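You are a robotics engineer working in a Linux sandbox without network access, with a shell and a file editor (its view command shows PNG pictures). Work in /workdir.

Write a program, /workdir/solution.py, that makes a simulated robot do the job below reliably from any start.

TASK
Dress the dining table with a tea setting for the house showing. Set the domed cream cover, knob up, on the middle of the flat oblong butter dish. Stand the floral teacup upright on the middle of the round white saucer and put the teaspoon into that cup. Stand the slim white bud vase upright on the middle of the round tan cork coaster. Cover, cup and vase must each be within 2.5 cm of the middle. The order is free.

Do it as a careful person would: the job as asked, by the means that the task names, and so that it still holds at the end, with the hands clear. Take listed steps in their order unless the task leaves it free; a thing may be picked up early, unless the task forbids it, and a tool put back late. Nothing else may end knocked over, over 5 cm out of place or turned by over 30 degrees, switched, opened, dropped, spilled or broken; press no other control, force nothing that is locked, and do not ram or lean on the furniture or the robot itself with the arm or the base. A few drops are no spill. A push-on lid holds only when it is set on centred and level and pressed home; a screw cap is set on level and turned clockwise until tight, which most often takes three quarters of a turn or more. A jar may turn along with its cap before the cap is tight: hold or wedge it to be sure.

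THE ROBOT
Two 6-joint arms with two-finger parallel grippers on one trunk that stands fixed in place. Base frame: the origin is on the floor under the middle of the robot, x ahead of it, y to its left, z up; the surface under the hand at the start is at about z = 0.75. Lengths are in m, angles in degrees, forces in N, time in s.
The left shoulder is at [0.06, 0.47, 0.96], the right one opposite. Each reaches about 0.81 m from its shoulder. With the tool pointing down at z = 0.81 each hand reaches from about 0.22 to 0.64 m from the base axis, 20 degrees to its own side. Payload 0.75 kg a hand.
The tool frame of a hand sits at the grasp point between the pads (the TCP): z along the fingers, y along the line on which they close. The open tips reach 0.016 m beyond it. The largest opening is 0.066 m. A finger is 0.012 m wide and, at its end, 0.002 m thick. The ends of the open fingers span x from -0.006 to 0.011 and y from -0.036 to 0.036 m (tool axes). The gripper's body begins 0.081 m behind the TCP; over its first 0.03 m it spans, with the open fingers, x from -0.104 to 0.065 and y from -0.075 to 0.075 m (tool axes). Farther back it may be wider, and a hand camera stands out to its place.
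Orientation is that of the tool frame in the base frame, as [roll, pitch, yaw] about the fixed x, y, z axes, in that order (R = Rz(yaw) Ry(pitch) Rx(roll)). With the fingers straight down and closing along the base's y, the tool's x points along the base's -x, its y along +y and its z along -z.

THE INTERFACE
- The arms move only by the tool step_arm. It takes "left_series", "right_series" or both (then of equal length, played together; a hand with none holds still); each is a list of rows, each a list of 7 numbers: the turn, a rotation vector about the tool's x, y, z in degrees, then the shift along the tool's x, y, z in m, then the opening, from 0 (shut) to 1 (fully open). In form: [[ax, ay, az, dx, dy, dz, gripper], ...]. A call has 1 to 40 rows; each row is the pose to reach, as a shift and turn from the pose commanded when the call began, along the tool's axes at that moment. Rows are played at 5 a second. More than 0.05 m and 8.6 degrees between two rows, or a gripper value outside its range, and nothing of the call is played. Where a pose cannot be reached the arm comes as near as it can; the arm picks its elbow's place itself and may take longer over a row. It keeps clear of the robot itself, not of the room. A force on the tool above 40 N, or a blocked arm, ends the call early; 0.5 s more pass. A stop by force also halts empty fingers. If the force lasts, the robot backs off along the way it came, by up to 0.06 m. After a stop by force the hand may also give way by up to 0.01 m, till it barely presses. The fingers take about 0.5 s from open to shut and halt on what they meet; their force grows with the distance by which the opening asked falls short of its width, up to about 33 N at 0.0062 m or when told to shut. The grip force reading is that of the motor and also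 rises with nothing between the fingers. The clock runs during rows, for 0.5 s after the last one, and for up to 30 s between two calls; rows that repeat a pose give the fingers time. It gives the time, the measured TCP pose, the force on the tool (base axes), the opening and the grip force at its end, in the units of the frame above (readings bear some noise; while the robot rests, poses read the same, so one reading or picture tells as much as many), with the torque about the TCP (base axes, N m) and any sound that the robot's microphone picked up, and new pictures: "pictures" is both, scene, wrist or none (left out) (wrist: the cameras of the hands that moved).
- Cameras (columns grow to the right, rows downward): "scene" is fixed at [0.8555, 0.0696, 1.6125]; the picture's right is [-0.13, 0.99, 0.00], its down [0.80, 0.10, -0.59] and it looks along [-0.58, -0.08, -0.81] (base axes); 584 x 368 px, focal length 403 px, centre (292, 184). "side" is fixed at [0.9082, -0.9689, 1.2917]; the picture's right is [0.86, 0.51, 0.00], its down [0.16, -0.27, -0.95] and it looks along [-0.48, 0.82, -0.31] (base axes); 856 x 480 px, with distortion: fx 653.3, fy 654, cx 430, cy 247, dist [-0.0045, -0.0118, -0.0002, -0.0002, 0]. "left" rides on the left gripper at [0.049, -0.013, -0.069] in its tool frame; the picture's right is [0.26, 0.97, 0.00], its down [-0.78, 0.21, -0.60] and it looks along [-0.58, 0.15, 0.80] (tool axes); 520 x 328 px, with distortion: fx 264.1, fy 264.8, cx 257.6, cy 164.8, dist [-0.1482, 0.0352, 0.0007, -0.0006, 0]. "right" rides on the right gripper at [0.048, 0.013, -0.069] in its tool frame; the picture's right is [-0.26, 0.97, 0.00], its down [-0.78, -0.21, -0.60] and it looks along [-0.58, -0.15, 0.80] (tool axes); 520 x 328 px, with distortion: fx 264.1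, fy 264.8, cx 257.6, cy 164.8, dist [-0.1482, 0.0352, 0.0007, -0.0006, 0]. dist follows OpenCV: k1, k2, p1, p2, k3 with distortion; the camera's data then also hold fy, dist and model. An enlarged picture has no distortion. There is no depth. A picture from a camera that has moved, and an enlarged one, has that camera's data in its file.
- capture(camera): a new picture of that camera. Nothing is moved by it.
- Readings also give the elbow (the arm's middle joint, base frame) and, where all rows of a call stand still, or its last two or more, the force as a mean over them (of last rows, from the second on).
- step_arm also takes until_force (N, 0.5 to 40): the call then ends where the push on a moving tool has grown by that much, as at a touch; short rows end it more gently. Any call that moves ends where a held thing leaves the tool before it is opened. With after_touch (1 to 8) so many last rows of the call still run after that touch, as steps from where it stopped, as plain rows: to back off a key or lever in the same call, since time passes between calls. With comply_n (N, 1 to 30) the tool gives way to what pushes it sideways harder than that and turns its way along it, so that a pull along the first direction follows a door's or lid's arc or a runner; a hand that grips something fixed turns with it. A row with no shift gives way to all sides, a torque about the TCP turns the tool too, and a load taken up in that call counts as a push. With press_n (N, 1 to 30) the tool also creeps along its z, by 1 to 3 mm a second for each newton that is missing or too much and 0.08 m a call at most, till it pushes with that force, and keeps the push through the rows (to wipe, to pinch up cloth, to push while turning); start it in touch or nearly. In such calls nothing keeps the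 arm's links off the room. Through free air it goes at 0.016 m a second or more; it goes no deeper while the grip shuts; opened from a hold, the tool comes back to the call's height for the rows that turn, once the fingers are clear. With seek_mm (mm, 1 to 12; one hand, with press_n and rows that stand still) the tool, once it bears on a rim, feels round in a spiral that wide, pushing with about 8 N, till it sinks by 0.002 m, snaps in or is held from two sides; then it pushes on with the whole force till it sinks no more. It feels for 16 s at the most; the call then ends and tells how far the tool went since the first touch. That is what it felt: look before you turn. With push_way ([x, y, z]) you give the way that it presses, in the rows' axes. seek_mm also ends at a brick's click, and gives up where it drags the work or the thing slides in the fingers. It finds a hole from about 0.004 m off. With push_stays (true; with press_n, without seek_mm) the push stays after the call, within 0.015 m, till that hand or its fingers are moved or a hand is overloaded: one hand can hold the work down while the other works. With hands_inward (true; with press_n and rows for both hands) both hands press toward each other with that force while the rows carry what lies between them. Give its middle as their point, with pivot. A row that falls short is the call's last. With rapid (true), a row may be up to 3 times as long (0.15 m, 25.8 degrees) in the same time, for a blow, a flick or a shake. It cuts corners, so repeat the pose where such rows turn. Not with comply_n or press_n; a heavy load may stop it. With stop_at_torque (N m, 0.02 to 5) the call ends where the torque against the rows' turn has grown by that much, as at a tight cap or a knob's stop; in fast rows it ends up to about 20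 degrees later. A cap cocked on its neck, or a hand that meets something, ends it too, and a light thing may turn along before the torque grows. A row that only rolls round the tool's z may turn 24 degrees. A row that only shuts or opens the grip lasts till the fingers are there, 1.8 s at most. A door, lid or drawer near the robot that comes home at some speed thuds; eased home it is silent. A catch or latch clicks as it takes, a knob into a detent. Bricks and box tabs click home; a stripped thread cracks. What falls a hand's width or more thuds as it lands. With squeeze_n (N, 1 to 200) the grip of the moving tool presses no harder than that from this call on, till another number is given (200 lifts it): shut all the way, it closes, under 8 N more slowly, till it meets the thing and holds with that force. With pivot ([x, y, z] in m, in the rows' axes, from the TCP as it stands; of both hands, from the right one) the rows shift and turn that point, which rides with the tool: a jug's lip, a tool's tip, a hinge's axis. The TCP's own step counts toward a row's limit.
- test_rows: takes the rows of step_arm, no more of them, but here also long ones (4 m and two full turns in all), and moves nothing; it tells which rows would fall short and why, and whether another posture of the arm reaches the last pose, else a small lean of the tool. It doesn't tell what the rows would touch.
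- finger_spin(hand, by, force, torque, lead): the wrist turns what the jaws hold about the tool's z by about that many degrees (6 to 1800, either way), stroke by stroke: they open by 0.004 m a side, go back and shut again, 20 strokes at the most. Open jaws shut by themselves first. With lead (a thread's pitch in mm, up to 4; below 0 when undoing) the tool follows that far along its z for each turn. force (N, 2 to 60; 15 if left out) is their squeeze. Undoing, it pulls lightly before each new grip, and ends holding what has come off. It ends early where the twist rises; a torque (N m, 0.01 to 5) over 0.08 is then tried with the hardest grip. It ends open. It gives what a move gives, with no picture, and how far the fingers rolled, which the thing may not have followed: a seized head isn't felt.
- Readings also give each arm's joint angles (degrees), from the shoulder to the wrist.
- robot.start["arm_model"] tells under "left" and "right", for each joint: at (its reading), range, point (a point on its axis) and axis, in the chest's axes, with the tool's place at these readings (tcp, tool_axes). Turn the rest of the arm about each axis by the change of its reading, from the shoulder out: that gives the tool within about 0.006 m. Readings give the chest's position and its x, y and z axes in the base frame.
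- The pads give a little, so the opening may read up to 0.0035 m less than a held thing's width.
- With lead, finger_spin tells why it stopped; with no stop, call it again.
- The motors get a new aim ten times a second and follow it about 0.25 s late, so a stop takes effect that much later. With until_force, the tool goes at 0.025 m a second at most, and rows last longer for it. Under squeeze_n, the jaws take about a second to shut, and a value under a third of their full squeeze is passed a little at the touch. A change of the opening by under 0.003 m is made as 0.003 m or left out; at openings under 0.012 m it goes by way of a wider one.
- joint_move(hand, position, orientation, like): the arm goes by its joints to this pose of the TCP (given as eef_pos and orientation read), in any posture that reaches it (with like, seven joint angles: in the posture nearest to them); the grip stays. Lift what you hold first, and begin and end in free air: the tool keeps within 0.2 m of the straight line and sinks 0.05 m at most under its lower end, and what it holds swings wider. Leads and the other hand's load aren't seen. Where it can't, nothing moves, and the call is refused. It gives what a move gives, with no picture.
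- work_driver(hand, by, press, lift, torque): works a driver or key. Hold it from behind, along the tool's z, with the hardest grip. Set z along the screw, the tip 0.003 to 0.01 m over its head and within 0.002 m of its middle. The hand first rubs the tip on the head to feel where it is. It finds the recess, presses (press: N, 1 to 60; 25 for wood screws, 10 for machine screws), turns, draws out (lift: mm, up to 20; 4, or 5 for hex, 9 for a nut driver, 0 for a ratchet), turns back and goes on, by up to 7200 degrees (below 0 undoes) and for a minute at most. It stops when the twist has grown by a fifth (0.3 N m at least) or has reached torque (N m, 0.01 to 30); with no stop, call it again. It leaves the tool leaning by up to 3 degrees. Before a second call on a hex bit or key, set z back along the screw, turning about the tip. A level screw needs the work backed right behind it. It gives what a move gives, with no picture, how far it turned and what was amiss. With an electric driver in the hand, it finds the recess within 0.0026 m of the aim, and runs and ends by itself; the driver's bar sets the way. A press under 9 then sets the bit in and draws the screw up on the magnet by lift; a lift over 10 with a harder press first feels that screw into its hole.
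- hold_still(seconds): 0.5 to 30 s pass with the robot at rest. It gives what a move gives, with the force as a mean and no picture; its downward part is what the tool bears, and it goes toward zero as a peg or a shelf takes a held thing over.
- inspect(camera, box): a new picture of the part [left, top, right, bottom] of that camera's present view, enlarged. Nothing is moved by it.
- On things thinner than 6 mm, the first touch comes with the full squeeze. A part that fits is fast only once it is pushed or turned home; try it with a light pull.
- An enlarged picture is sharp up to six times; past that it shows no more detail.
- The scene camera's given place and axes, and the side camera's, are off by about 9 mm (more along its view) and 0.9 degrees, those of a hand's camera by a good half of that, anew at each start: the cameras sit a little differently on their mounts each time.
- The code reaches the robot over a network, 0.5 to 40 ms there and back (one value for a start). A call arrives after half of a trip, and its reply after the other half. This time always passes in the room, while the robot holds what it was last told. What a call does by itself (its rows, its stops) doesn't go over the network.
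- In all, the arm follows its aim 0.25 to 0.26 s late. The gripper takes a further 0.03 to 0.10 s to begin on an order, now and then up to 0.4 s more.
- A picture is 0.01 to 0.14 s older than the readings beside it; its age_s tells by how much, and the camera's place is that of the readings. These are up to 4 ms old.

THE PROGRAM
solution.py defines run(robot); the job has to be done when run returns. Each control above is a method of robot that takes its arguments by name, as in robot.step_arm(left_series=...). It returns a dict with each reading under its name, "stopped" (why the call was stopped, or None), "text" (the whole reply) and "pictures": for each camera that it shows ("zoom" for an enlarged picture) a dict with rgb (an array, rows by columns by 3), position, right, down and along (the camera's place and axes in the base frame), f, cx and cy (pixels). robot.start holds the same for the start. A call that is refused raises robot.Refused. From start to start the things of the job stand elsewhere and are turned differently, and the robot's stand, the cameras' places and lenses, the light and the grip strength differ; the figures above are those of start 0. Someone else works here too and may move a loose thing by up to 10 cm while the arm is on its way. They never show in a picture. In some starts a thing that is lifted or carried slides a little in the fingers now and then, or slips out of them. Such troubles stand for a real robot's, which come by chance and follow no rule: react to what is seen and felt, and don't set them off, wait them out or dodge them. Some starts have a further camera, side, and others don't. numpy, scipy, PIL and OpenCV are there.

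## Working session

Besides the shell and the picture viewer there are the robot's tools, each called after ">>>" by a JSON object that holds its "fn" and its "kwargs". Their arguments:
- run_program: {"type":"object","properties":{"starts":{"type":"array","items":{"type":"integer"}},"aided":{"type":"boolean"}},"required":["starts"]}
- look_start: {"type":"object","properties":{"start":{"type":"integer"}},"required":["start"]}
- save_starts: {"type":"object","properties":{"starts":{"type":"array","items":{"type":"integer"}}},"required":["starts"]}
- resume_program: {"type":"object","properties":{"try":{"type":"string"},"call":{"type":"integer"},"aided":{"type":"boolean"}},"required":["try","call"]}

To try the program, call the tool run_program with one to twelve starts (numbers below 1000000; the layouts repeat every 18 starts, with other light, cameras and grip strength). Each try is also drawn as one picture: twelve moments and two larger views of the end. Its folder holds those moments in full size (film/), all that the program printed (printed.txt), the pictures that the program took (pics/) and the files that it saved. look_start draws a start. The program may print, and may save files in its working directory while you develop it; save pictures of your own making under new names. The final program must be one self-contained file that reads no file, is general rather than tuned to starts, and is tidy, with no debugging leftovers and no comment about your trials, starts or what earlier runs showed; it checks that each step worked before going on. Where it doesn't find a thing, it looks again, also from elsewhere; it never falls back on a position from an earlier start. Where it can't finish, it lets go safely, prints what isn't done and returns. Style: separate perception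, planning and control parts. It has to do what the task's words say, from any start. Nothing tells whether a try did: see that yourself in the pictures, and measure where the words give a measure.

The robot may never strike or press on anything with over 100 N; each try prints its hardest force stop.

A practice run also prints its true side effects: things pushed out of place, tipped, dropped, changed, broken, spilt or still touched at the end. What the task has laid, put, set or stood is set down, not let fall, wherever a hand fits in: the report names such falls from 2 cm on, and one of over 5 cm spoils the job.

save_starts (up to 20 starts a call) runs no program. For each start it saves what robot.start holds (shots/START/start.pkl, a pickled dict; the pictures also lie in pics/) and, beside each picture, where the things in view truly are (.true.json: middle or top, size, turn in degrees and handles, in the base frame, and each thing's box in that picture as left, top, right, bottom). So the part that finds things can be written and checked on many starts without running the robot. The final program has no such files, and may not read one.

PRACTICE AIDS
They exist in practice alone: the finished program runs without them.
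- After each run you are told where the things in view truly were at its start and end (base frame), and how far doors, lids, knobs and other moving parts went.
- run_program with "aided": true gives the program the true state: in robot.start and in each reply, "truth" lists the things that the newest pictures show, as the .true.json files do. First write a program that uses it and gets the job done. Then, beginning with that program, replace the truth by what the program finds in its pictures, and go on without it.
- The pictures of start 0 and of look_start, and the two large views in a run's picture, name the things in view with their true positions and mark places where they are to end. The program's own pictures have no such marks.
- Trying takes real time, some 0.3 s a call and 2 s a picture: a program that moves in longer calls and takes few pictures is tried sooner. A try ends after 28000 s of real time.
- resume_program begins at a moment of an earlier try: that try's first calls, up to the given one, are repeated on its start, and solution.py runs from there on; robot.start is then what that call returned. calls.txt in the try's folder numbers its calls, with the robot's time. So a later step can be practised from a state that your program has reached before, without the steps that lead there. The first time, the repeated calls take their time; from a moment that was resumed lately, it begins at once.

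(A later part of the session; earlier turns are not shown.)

View /tmp/again.png

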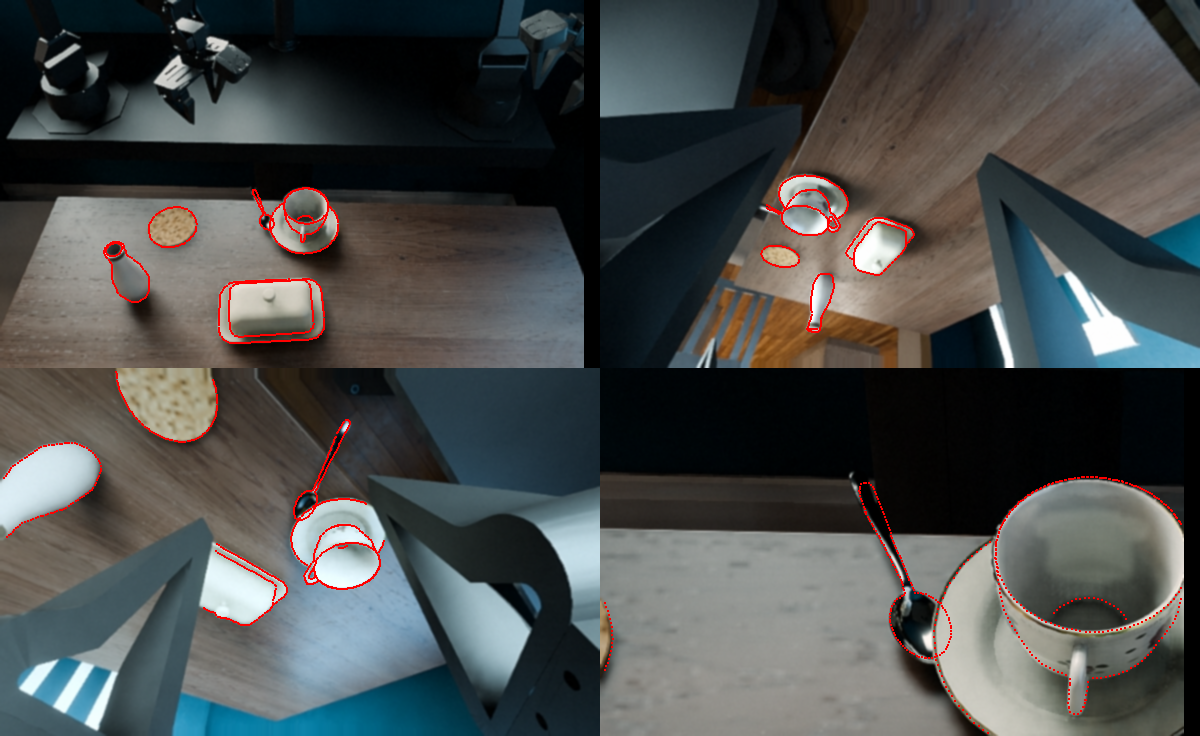

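```bash
cd /workdir && cmp solution.py /tmp/solution_final1.py && echo same && wc solution.py && ls src dev && ls runs | tail -15
```

```text
same
  1988  12059 100132 solution.py
dev:
again.py
build.py
core.py
ed.py
errmodel.py
finger.pkl
fitfinger.py
fitshape.py
fitshape2.py
handerr.pkl
handerr.py
par0.pkl
par1.pkl
rect.py
replay.py
show.py
sol.py
t_carries.py
t_drops.py
t_first.py
t_handle.py
t_held.py
t_land.py
t_looks.py
t_plan.py
t_ring.py
t_search.py
t_spoon.py
t_spoon2.py
t_spoon_survey.py
t_survey.py
t_tip.py
t_tone.py
util.py
x_bowl.py
x_collect.py
x_debug.py
x_drop.py
x_force.py
x_probe.py
x_stop.py

src:
00_head.py
10_shapes.py
20_perception.py
25_scene.py
30_kinematics.py
35_planning.py
40_control.py
50_task.py
039_start215
039_start216
039_start217
040_start218
040_start219
040_start220
040_start221
040_start222
040_start223
040_start224
040_start225
040_start226
040_start227
040_start228
040_start229
```

```bash
cd /workdir && cat src/25_scene.py
```

```text
# ======================================================================================
# Perception: the scene
# ======================================================================================

SURE, LIKELY = 0.72, 0.6                   # shares of an outline that lie on edges
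WHOLE_TABLE = grid(np.arange(0.26, 0.8, SPOT), np.arange(-0.48, 0.55, SPOT))
SLOPES = grid(around(0.3, 0.02), around(0.3, 0.02))
IN_GRIP = spread((0.004, 0.002, 0.004), (5, 7, 4))     # how far a held thing may have slid, in tool axes


def spots_near(pose):
    return pose[:2, 3] + grid((-SPOT / 2, SPOT / 2), (-SPOT / 2, SPOT / 2))


def apart(pose, other):
    return length(pose[:2, 3] - other[:2, 3])


def rest_of(name, pose):
    """The pose as it would be on the bare table, if it is near one of the ways in which the thing rests."""
    for rest in RESTS[name]:
        place = pose @ inverse(rest)
        if tilt_of(place) < 25:
            return standing(*place[:2, 3], yaw_of(place)) @ rest
    return pose


def settled(name, pose, poses):
    """The pose in which a thing comes to rest from this one, tipped by the flat things that it lies on."""
    if name == "spoon" and in_cup(pose, poses):
        return pose
    shape, pose = SHAPES[name], rest_of(name, pose)
    if name in FLOORS:
        return pose
    points, centre = carry(pose, np.vstack([shape.corners, shape.skin])), carry(pose, shape.weight)
    points = points[points[:, 2] < points[:, 2].min() + 0.025]
    floors = floor_under(points, poses)
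    slopes = SLOPES if floors.max() > TABLE_Z else np.zeros((1, 2))
    drops = (points[:, 2] - floors + slopes @ (points - centre)[:, :2].T).min(1)
    best = (drops - 0.002 * length(slopes)).argmax()
    tipped = nudged(frame(centre), [0, 0, -drops[best], slopes[best, 1], -slopes[best, 0], 0])
    return tipped @ frame(-centre) @ pose


def angle_between(pose, other):
    return np.degrees(length(difference(pose, other)[3:]))


def resting_belief(name, pose, poses, shift, yaw):
    """A thing that stands on the bare table is level; one on a flat thing less so, any other even less."""
    if name == "spoon" and in_cup(pose, poses):
        return Belief(pose, spread(0.004, 5))
    propped = name not in FLOORS and any(
        base in poses and apart(pose, poses[base]) < SHAPES[base].radius + SHAPES[name].inner for base in FLOORS)
    height, tilt = (0.0015, 3) if tilt_of(pose) > 1 else (0.001, 1.5) if propped else (1e-4, 0.01)
    return Belief(pose, spread((shift, shift, height), (tilt, tilt, yaw)))


def levelled(name, pose, poses):
    """A thing that seems to lie nearly as it should is taken to do so."""
    expected = settled(name, pose, poses)
    return expected if angle_between(pose, expected) < 4 else pose


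def mounted_belief(camera):
    """The given place of a fixed camera is most off along its view."""
    to_twist = np.kron(np.eye(2), camera[:3, :3])
    return Belief(camera, to_twist @ np.diag(spread((0.008, 0.008, 0.018), 0.8) ** 2) @ to_twist.T)


def held_belief(tool, grip, doubt):
    """A held thing slides and turns about the fingers."""
    pose, axes = tool @ grip, tool[:3, :3]
    lever = np.cross(axes.T, pose[:3, 3] - tool[:3, 3]).T
    to_twist = np.block([[axes, lever], [np.zeros((3, 3)), axes]])
    return Belief(pose, to_twist @ np.diag(doubt ** 2) @ to_twist.T)


def in_cup(spoon, poses):
    """Whether the spoon's bowl is down in the cup."""
    if "cup" not in poses:
        return False
    x, y, z = carry(inverse(poses["cup"]) @ spoon, SPOON_BOWL)
    return np.hypot(x, y) < 0.035 and z < 0.05 and spoon[2, 0] < -0.3


def riders(name, poses):
    """What goes along when this thing is moved, with its pose in the thing's frame."""
    if name == "cup" and "spoon" in poses and in_cup(poses["spoon"], poses):
        return {"spoon": inverse(poses["cup"]) @ poses["spoon"]}
    return {}


def placed(name, pose, carried):
    return {name: pose, **{rider: pose @ offset for rider, offset in carried.items()}}


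def overlaps(name, pose, others):
    """Whether the thing would stand where another of its kind, flat or tall, does."""
    return any(SHAPES[other].flat == SHAPES[name].flat and "spoon" not in (name, other) and
               apart(pose, others[other]) < 0.9 * (SHAPES[name].inner + SHAPES[other].inner) for other in others)


class Scene:
    """Where the things rest, and what the cameras make of it."""

    def __init__(self, robot, hands):
        self.robot, self.hands, self.poses = robot, hands, {}
        self.lenses = {name: picture for name, picture in robot.start["pictures"].items() if name not in HANDS}
        self.fixed = {name: mounted_belief(camera_pose(picture)) for name, picture in self.lenses.items()}
        self.table_points = np.zeros((0, 2))
        self.last_seen, self.dropped, self.carried, self.handled = {}, {}, {}, set()
        self.overview = self.before_spoon = None          # the scene camera's last survey; that before the spoon left
        self.unseen = {}                                  # things that have gone missing since the last survey
        self.refuted = {name: [] for name in SHAPES}      # poses at which a close look did not find the thing

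    # ---- pictures

    def view(self, camera, point=None, radius=0.13):
        """A new view; that of a fixed camera may be enlarged around a point."""
        if camera in self.hands:
            hand = self.hands[camera]
            view = View(self.robot.capture(camera=camera)["pictures"][camera], hand.belief(), hand.mount)
            view.screened(fingers(hand.pose, hand.width), 0.001)
        else:
            view = View(self._picture(camera, point, radius), self.fixed[camera])
        view.camera = camera
        return view.screened([body for side, hand in self.hands.items() if side != camera
                              for body in hand.bodies()], 0.004)

    def _picture(self, camera, point, radius):
        lens = self.lenses[camera]
        if point is not None:
            local, size = carry(inverse(self.fixed[camera].pose), point), np.array(lens["rgb"].shape[1::-1])
            middle = (lens["cx"], lens["cy"]) + lens["f"] * local[:2] / local[2]
            half = size / size[1] * min(lens["f"] * radius / abs(local[2]), size[1] / 2 - 1)
            middle = np.clip(middle, half, size - half)
            box = [int(round(edge)) for edge in np.r_[middle - half, middle + half]]
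            return self.robot.inspect(camera=camera, box=box)["pictures"]["zoom"]
        return self.robot.capture(camera=camera)["pictures"][camera]

    def everything(self):
        """The poses of the resting and of the held things."""
        return {**self.poses, **{hand.held: hand.pose @ hand.grip for hand in self.hands.values() if hand.held}}

    def picked_up(self, hand, name):
        self.carried = riders(name, self.poses)
        self.handled |= {name, *self.carried}
        self.dropped.pop(name, None)
        if name == "spoon":
            self.before_spoon, self.overview.change = self.overview.image, None
        hand.held, hand.grip = name, inverse(hand.pose) @ self.poses[name]
        self.poses = {other: pose for other, pose in self.poses.items() if other not in (name, *self.carried)}

    def released(self, hand):
        self.poses.update(placed(hand.held, hand.pose @ hand.grip, self.carried))
        hand.held = None

    def refute(self, name):
        self.refuted[name].append(self.poses.pop(name, self.last_seen[name]))

    def lost(self, hand):
        self.dropped[hand.held] = hand.pose @ hand.grip
        self.last_seen.update(placed(hand.held, hand.pose @ hand.grip, self.carried))
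        hand.held = None

    # ---- fitting

    def align(self, view, witnesses=()):
        """Bring a camera's belief near the truth: by the resting things, and by its hand's load in other views."""
        view.carrier.pose, hand = view.carrier.prior, self.hands.get(view.camera)
        matches = matcher([view], {name: Belief(pose) for name, pose in self.poses.items()}, self.everything())
        if hand and hand.held:
            load = Belief(hand.pose @ hand.grip)
            witnessed = matcher(witnesses, {hand.held: load}, self.poses)
            leap(view.carrier, lambda: matches() + witnessed(), loads=[load])
        elif self.poses and np.trace(view.carrier.doubt) > 0.005 ** 2:
            leap(view.carrier, matches)
            adjust([view.carrier], matches, (3, 2, 2))

    def register(self, views, shift=0.003, grip_doubt=IN_GRIP):
        """Fit the cameras and the known things to the views together; gives the poses of the things.

        Things that are seen only from afar stay where they are, unless the shift is a wide one.
        """
        beliefs = {name: resting_belief(name, levelled(name, pose, self.poses), self.poses, shift, 3)
                   if shift > 0.01 or seen_from_close(views, name, self.poses) else Belief(pose, spread(2e-4, 0.1))
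                   for name, pose in self.poses.items()}
        for view in views:
            hand = self.hands.get(view.camera)
            if hand and hand.held:
                beliefs[hand.held] = held = held_belief(view.carrier.pose, hand.grip, grip_doubt)
                leap(held, matcher(views, {hand.held: held}, self.poses))
        carriers = list(dict.fromkeys(view.carrier for view in views))
        adjust(carriers + list(beliefs.values()), matcher(views, beliefs, self.everything()), (3, 3, 2, 2, 1.5, 1.5))
        poses = {**self.everything(), **{name: belief.pose for name, belief in beliefs.items()}}
        if "spoon" in self.poses and not in_cup(poses["spoon"], poses) and seen_from_close(views, "spoon", poses):
            poses["spoon"] = slid_lengthwise(views, "spoon", poses)
        if shift > 0.01:   # the edges of a neighbour may have drawn a thing away
            for name, former in self.poses.items():
                poses = max(poses, {**poses, name: former}, key=lambda trial: support(views, name, trial)[1])
        return poses

    def fit(self, views):
        for index, view in enumerate(views):
            self.align(view, views[:index])
        return self.register(views)

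    def commit(self, views, poses):
        """Keep what a fit has found."""
        self.poses = {name: poses[name] for name in self.poses}
        self.last_seen.update(self.poses)
        for camera, view in {view.camera: view for view in views}.items():
            if camera in self.fixed:
                leeway = np.diag(spread(5e-4, 0.05) ** 2)
                self.fixed[camera] = Belief(view.carrier.pose, view.carrier.covariance + leeway)
                continue
            hand = self.hands[camera]
            hand.learn(view.carrier)
            if hand.held:
                hand.grip = inverse(hand.pose) @ poses[hand.held]

    # ---- finding

    def others(self, name):
        return {other: pose for other, pose in self.everything().items() if other != name}

    def credence(self, views, name, pose):
        """The support for a thing at a pose, less for what speaks against that pose."""
        others = self.others(name)
        poses = {**others, name: pose}
        shown, on_edges = support(views, name, poses)
        if shown < 0.3 or overlaps(name, pose, others):
            return 0.0
        on_edges *= tone_match(views[0], name, poses)
        if name == "spoon" and in_cup(pose, others):   # it mirrors the cup and stands out less, but it must be new
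            unchanged = self.overview.change is not None and novelty(self.overview, name, poses) < 0.12
            on_edges *= 0.7 if unchanged else 1.15
        elif name == "spoon":   # thin as it is, it also fits along the edges of other things, but those are not new
            crowded = 1 - 0.2 * crowding(views[0], name, poses)
            on_edges *= np.interp(novelty(self.overview, name, poses), (0.25, 0.55), (crowded, 1.2))
            on_edges *= max(evidence(view, name, poses)[0] for view in views) ** 0.3
        return on_edges * 0.88 ** sum(apart(pose, refuted) < 0.03 for refuted in self.refuted[name])

    def refined(self, views, name, pose):
        """The pose near this one that fits the views best, and its credence."""
        others = self.others(name)
        for slacks in ((3, 2), (2, 1.5, 1.5)):
            belief = resting_belief(name, settled(name, pose, others), others, 0.01, 15)
            adjust([belief], matcher(views, {name: belief}, others), slacks)
            pose = belief.pose
        return pose, self.credence(views, name, pose)

    def trials(self, view, name, spots, rests):
        """Poses at which the view may show the thing, on the table or on what else is there."""
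        others, poses = self.others(name), []
        avoided = {other: at for other, at in others.items() if other not in FLOORS or name not in self.handled}
        for pose in [pose for rest in rests for pose in search(view, name, rest, spots, avoided)]:
            sight = view.pose[:3, 3] - pose[:3, 3]
            rise = difference(settled(name, pose, others), pose)[2]
            poses.append(shifted(pose, rise * sight / max(sight[2], 0.1)))
        if name in self.poses and name != "spoon":   # the search passes over places that are half hidden
            belief = resting_belief(name, self.poses[name], others, 0.015, 10)
            leap(belief, matcher([view], {name: belief}, others))
            poses.append(belief.pose)
        lying = name not in self.handled or (name in self.poses and not in_cup(self.poses[name], others))
        if name == "spoon" and not lying and "cup" in others and length(spots - others["cup"][:2, 3]).min() < SPOT:
            leaning = [others["cup"] @ spoon_in_cup(azimuth, roll, leaning=True)
                       for azimuth in range(0, 360, 4) for roll in (0, 180)]
            poses.append(max(leaning, key=lambda pose: evidence(view, name, {**others, name: pose})[1]))
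        return poses

    def find(self, views, name, spots, rests, judges=()):
        """The likeliest pose of a thing near the spots in the views, and its credence in them and the judges."""
        trials = [pose for view in views for pose in self.trials(view, name, spots, rests)]
        views = [*views, *judges]
        found = sorted((self.refined(views, name, pose) for pose in trials), key=lambda pair: -pair[1])
        if name == "spoon":
            found = self._from_close(views, name, [pose for pose, credence in found if credence > 0.45])
        pose, credence = found[0] if found else (None, 0.0)
        if name == "cup" and credence > LIKELY:
            pose = self._turned_to_handle(views, pose)
        return pose, credence

    def _turned_to_handle(self, views, cup):
        """The cup's turn shows only in its handle, so try them all; in doubt it has not turned."""
        views, former = views + [self.view("scene", cup[:3, 3], 0.09)], self.last_seen.get("cup", cup)

        def score(pose):
            as_before = abs(wrapped(yaw_of(pose) - yaw_of(former))) < 15
            return sum(explained(view, "cup", {**self.everything(), "cup": pose}) for view in views) + 0.02 * as_before
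        cup = self.refined(views, "cup", cup)[0]
        return max((cup @ frame(rotation=turn("z", yaw)) for yaw in range(0, 360, 10)), key=score)

    def _from_close(self, views, name, poses):
        """Judge the poses at the first few places again, with an enlarged picture of each place."""
        found, places = [], []
        for pose in poses:
            if len(places) < 4 and all(apart(pose, place) > 0.02 for place in places):
                places.append(pose)
                closer = views + [self.view("scene", pose[:3, 3], 0.09)]
                found += [self.refined(closer, name, near) for near in poses if apart(near, pose) <= 0.02]
                if max(credence for _, credence in found) > SURE:
                    break
        return sorted(found, key=lambda pair: -pair[1])

    def follow(self, views, watched, poses, least):
        """Search again for things that the views don't show where they were; tells whether that changed any.

        A watched thing is searched for at any doubt, another only if it has clearly gone. One that has less
        than the least support, and is not found nearby either, counts as missing.
        """
        changed = False
        for name in [name for name in SHAPES if name in self.poses and (name in watched or name != "spoon")]:
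            shown, on_edges = support(views, name, poses)
            if shown > 0.35 and on_edges < (SURE if name in watched else 0.5):
                pose, better = self.find(views, name, spots_near(self.poses[name]), self.rests(name))
                if better > max(LIKELY, on_edges + 0.1, self.credence(views, name, poses[name]) + 0.1):
                    self.poses[name], changed = pose, True
                elif on_edges < least:
                    self.unseen[name], changed = self.poses.pop(name), True
        return changed

    def rests(self, name):
        """A thing that the robot has not yet handled is expected the right way up."""
        return RESTS[name] if name in self.handled else RESTS[name][:1]

    def look(self, hand, subject, point=None):
        """Look with a hand's camera and the scene camera; tells whether the subject is where it is believed."""
        views = [self.view("scene", point), self.view(hand.side)]
        poses = self.fit(views)
        if self.follow(views, [BASES[subject] if hand.held else subject], poses, 0.4):
            poses = self.fit(views)
        if hand.held and any(shown > 0.15 and on_edges < SURE
                             for shown, on_edges in (evidence(view, subject, poses) for view in views)):
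            former, before = poses[subject], support(views, subject, poses)[1]
            poses = self.register(views, grip_doubt=3 * IN_GRIP)   # a longer slide needs better evidence
            if support(views, subject, poses)[1] < before + 0.03 + 0.01 * angle_between(poses[subject], former):
                poses = self.register(views)
        shown, on_edges = support(views, subject, poses) if subject in poses else (0, 0)
        seen = shown > 0.1 and on_edges > 0.5
        if seen or not hand.held:
            self.commit(views, poses)
        else:   # the fit is not to be trusted; the next one searches more widely
            hand.forget(2)
        return seen

    def survey(self):
        """With the hands out of the way, check every thing and search for those that are missing."""
        known, self.overview, views = set(self.poses), self.view("scene"), []
        if self.before_spoon is not None:
            self.overview.change = self.overview.contrast_with(self.before_spoon)
        for view in (self.overview, self.view("left"), self.view("right")):
            views.append(view)
            self.align(view)
            if not self.poses:
                self.find_landmarks(views)
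            self.poses = self.register(views, 0.02)
        self.follow(views, known, self.poses, 0.5)
        if "side" in self.fixed and known and len(self.poses) < len(SHAPES):
            views.append(self.view("side"))
            self.align(views[-1])
        for name in SHAPES:
            if name not in self.poses or (name not in known and self.credence(views, name, self.poses[name]) < SURE):
                self.recover(views, name, thorough=True)
        self.commit(views, self.register(views, 0.02))
        self.unseen = {}
        footprints = [carry(pose, 0.8 * SHAPES[name].corners)[:, :2] for name, pose in self.poses.items()]
        self.table_points = np.vstack([self.table_points] + footprints)

    def find_landmarks(self, views):
        """Find things for the hand cameras to align by; doubtful ones again, once the rest have placed the camera."""
        for _ in range(2):
            self.poses = {name: pose for name, pose in self.poses.items() if self.credence(views, name, pose) > SURE}
            for name in [name for name in SHAPES if name != "spoon" and name not in self.poses]:
                self.recover(views, name, thorough=False)
            self.poses = self.register(views, 0.02)

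    def recover(self, views, name, thorough):
        """Search for a thing: near where it was, then anywhere and, if thorough, in enlarged pictures of all."""
        def enlarged(place, rests):
            tile = self.view("scene", (*place[:2, 3], TABLE_Z), 0.17)
            return self.find([tile], name, spots_near(place), rests, views)

        def searches():
            if name in self.poses:
                yield self.refined(views, name, self.poses.pop(name))
            if name in self.last_seen:
                yield self.find(views, name, spots_near(self.last_seen[name]), RESTS[name])
                yield enlarged(self.last_seen[name], RESTS[name])
            yield self.find(views[:3], name, WHOLE_TABLE, self.rests(name), views[3:])
            if thorough and best[1] < (SURE + LIKELY) / 2:
                for x, y in grid((0.33, 0.57), (-0.12, 0.12, -0.36, 0.36)):
                    yield enlarged(standing(x, y), RESTS[name])
        best = (None, 0.0)
        for found in searches():
            best = max(best, found, key=lambda pair: pair[1])
            if best[1] > SURE:
                break
        if best[1] > LIKELY:
            self.poses[name] = best[0]
```

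```bash
cd /workdir && cat src/50_task.py
```

```text
# ======================================================================================
# The task
# ======================================================================================

STEPS = {"cover": "set the cover on the butter dish", "cup": "stand the cup on the saucer",
         "spoon": "put the spoon into the cup", "vase": "stand the vase on the coaster"}
ROUNDS = 20              # of looking at the table and moving one thing
CARRY_TRIES = 4


def disturbed(before, now):
    """Whether any thing has gone, or is so far from where it was that a plan no longer holds."""
    changes = [difference(now[name], before[name]) for name in before if name in now]
    return len(changes) < len(before) or any(length(change[:3]) > 0.015 or length(change[3:]) > 0.25
                                             for change in changes)


def withdraw(hand, place):
    """Rise clear of the things with empty fingers, and go to a place over them."""
    if hand.opening == 0:
        hand.open(min(hand.width + 0.03, FULL_OPENING))
    if bottom(gripper(hand.pose, hand.width)) < HOVER_Z - 0.02:
        near = within_reach(hand, backed_off(hand.pose, NEAR))
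        hand.go(line(hand.pose, near) + line(near, hover_over(hand, hand.pose)), 0.6)
    if length(difference(place, hand.pose)[:3]) > 0.05 or hand.opening < FULL_OPENING:
        hand.opening = FULL_OPENING
        hand.swing(place)


def look_around(scene, wanted, number):
    """Survey the table from one pair of viewpoints; the first is changed for one over a thing that was dropped."""
    for hand in scene.hands.values():
        withdraw(hand, viewpoint(hand, number))
    spots = [scene.dropped[name] for name in wanted if name in scene.dropped]
    if spots and number == 0:
        hand = scene.hands["left" if spots[0][1, 3] > 0 else "right"]
        withdraw(hand, viewpoint_over(hand, spots[0]))
    scene.survey()


def touch_down(hand, tool, poses):
    """Lower the fingertips in steps to what lies under the tool pose, till they feel it or should be on it.

    They press a little on the table, but only touch a saucer or a dish, which would tip.
    """
    room = min(room_below(tool, opening, poses) for opening in (0.01, hand.opening))
    on_table = room > room_below(tool, hand.opening, {}) - 0.002
    floor = shifted(tool, -np.clip(room, 0 if on_table else -0.004, 0.012) * UP)
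    hand.reach(shifted(max(tool, floor, key=lambda pose: pose[2, 3]), 0.004 * UP), 0.2)
    for depth in (0.0, 0.0035, 0.007) if on_table else (0.0, 0.001):
        hand.go(line(hand.pose, shifted(floor, -depth * UP)), 0.1, touching=True)
        down = hand.pose[2, 3] < floor[2, 3] + 0.002
        if hand.upward_force > 8 or (down and (depth > 0 or not on_table)):
            break
    hand.open(hand.opening)   # eases the push, which would jam the fingers as they shut


def pick_up(scene, hand, name, grasp):
    """Close in on a thing, looking at each stage, and grip it."""
    planned = dict(scene.poses)

    def target():
        if not scene.look(hand, name):
            scene.refute(name)
        if disturbed(planned, scene.poses):
            raise Setback(f"the table has changed on the way to the {name}")
        return scene.poses[name] @ grasp

    hand.tried.append(planned[name] @ grasp)
    hand.part = part_of(name, grasp)
    hand.opening = opening_for(hand.part, planned[name] @ grasp, planned)
    hand.swing(hover_over(hand, planned[name] @ grasp))
    hand.reach(backed_off(target(), NEAR), 0.6, 0.003)
    flat = SHAPES[name].flat
    hand.reach(shifted(target(), 0.006 * flat * UP), 0.3)
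    if flat:
        touch_down(hand, target(), scene.poses)
    else:
        hand.reach(target(), 0.2)
    hand.shut()
    if not hand.has_hold():
        raise Setback(f"the fingers missed the {name}")
    scene.picked_up(hand, name)
    hand.forget(0.5)


def lift(scene, hand):
    name, pose = hand.held, hand.pose @ hand.grip
    height = least_height(name, pose, scene.poses)
    height += floor_under(carry(pose, SHAPES[name].corners), scene.poses).max() - TABLE_Z
    if lowest(name, pose) < TABLE_Z + height - 0.005:
        sideways = way_out(name, pose, scene.poses)
        if sideways.any():
            hand.go(line(hand.pose, shifted(hand.pose, sideways + 0.005 * UP)), 0.2, touching=True)
        hand.reach(raised(hand, hand.pose, name, hand.grip, height), 0.3, 0.008)


def check_hold(scene, hand, point=None):
    if not (hand.has_hold() and scene.look(hand, hand.held, point)):
        raise Setback(f"the {hand.held} is not in the fingers as it was")


def bring(scene, hand, intended):
    """Carry the held thing till it is just over its seat, or over a stopover; gives that goal."""
    name, planned, planner = hand.held, dict(scene.poses), Planner(scene)
    goal = planner.goal_of_held(hand, intended)
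    if goal is None:
        raise Setback(f"there is no way to carry the {name}")

    def checked(goal):
        check_hold(scene, hand, goal[:3, 3])
        if disturbed(planned, scene.poses):
            raise Setback(f"the table has changed on the way with the {name}")
        if is_stopover(name, goal):
            return goal
        return min(seats(name, scene.poses), key=lambda seat: length(difference(seat, goal)))

    hand.go(planner.safest_path(hand, goal), 0.6)
    goal = checked(goal)
    hand.reach(shifted(goal, 0.015 * UP) @ inverse(hand.grip), 0.3, 0.002)
    return checked(goal)


def set_down(scene, hand, goal):
    """Lower the held thing till it rests at the goal, or the fingertips do, let go and see where it is."""
    name, tool = hand.held, goal @ inverse(hand.grip)
    tool = shifted(tool, max(0.0, -room_below(tool, hand.width, scene.poses)) * UP)
    hand.reach(shifted(tool, 0.004 * UP), 0.2)
    hand.go(line(hand.pose, shifted(tool, -0.002 * UP)), 0.1, touching=True)
    let_go(scene, hand)
    scene.look(hand, name, goal[:3, 3])


def let_go(scene, hand):
    opening = opening_for(hand.part, hand.pose, scene.poses)
    scene.released(hand)
    hand.open(opening)
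    hand.forget(0.5)


def put_back(scene, hand):
    """Take the held thing to where it came from, and set it down as it hangs."""
    name = hand.held
    hand.go(Planner(scene).safest_path(hand, scene.last_seen[name]), 0.6)
    corners = carry(hand.pose @ hand.grip, SHAPES[name].corners)
    drop = min((corners[:, 2] - floor_under(corners, scene.poses)).min() + 0.002,
               room_below(hand.pose, hand.width, scene.poses))
    hand.go(line(hand.pose, shifted(hand.pose, -drop * UP)), 0.2, touching=True)


def deliver(scene, hand, intended):
    """Set the held thing down at its goal or, failing that, where it came from. The hand ends empty."""
    for attempt in range(CARRY_TRIES + 1):
        try:
            if attempt:
                hand.shut()
            if not hand.has_hold():
                print(f"the {hand.held} has slipped from the fingers")
                scene.lost(hand)
            elif attempt < CARRY_TRIES:
                lift(scene, hand)
                check_hold(scene, hand)
                set_down(scene, hand, bring(scene, hand, intended))
            else:
                put_back(scene, hand)
        except Setback as setback:
            print(setback)
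        if not hand.held:
            return
    let_go(scene, hand)


def run(robot):
    hands = {side: Hand(robot, side) for side in HANDS}
    scene = Scene(robot, hands)
    agenda, fruitless = Agenda(scene), 0
    for rounds_left in range(ROUNDS, -1, -1):
        try:
            look_around(scene, agenda.open_steps(), fruitless)
            if not agenda.open_steps() or fruitless == len(VIEWPOINTS) or not rounds_left:
                break
            step = agenda.advance() or (agenda.make_room() if fruitless else None)
            fruitless = 0 if step else fruitless + 1
            if step:
                name, hand, grasp, goal = step
                for other in hands.values():
                    withdraw(other, viewpoint(other))
                pick_up(scene, hand, name, grasp)
                deliver(scene, hand, goal)
        except Setback as setback:
            print(setback)
    for name, step in STEPS.items():
        print(("done: " if is_done(name, scene.poses) else "NOT done: ") + step)
```

```bash
cd /workdir && cat runs/040_start227/printed.txt | tail -40; ls runs/040_start227 runs/040_start227/pics | head -80; tail -40 runs/040_start227/calls.txt
```

```text
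the right arm did not finish a move: stopped in row 15 (right hand): the held thing left the tool; the commanded pose is now the measured one
the spoon has slipped from the fingers
the table has changed on the way to the spoon
done: set the cover on the butter dish
done: stand the cup on the saucer
NOT done: put the spoon into the cup
done: stand the vase on the coaster
runs/040_start227:
calls.txt
film
film.png
pics
printed.txt
solution.py

runs/040_start227/pics:
000_left.json
000_left.png
000_right.json
000_right.png
000_scene.json
000_scene.png
000_side.json
000_side.png
004_scene.json
004_scene.png
005_left.json
005_left.png
006_right.json
006_right.png
007_zoom.json
007_zoom.png
009_zoom.json
009_zoom.png
012_scene.json
012_scene.png
013_left.json
013_left.png
017_scene.json
017_scene.png
018_left.json
018_left.png
024_scene.json
024_scene.png
025_left.json
025_left.png
032_scene.json
032_scene.png
033_left.json
033_left.png
036_zoom.json
036_zoom.png
037_left.json
037_left.png
039_zoom.json
039_zoom.png
040_left.json
040_left.png
050_zoom.json
050_zoom.png
051_left.json
051_left.png
056_scene.json
056_scene.png
057_left.json
057_left.png
058_right.json
058_right.png
061_scene.json
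061_scene.png
062_left.json
062_left.png
065_scene.json
065_scene.png
066_left.json
066_left.png
071_scene.json
071_scene.png
072_left.json
072_left.png
076_scene.json
076_scene.png
077_left.json
077_left.png
080_zoom.json
080_zoom.png
081_left.json
484 1329.6 s inspect
485 1329.8 s inspect
486 1333.4 s inspect
487 1363.4 s inspect
488 1363.6 s inspect
489 1363.8 s inspect
490 1364.0 s inspect
491 1367.7 s inspect
492 1371.2 s inspect
493 1371.7 s inspect
494 1374.5 s inspect
495 1374.6 s inspect
496 1377.4 s inspect
497 1380.2 s inspect
498 1383.0 s inspect
499 1385.8 s inspect
500 1392.6 s step_arm
501 1396.1 s step_arm
502 1396.1 s capture
503 1396.2 s capture
504 1396.2 s capture
505 1398.1 s capture
506 1409.7 s inspect
507 1409.9 s inspect
508 1410.1 s inspect
509 1413.9 s inspect
510 1443.9 s inspect
511 1444.1 s inspect
512 1444.3 s inspect
513 1444.5 s inspect
514 1448.0 s inspect
515 1448.2 s inspect
516 1451.9 s inspect
517 1452.1 s inspect
518 1452.4 s inspect
519 1455.3 s inspect
520 1458.2 s inspect
521 1461.2 s inspect
522 1464.1 s inspect
523 1467.0 s inspect
```

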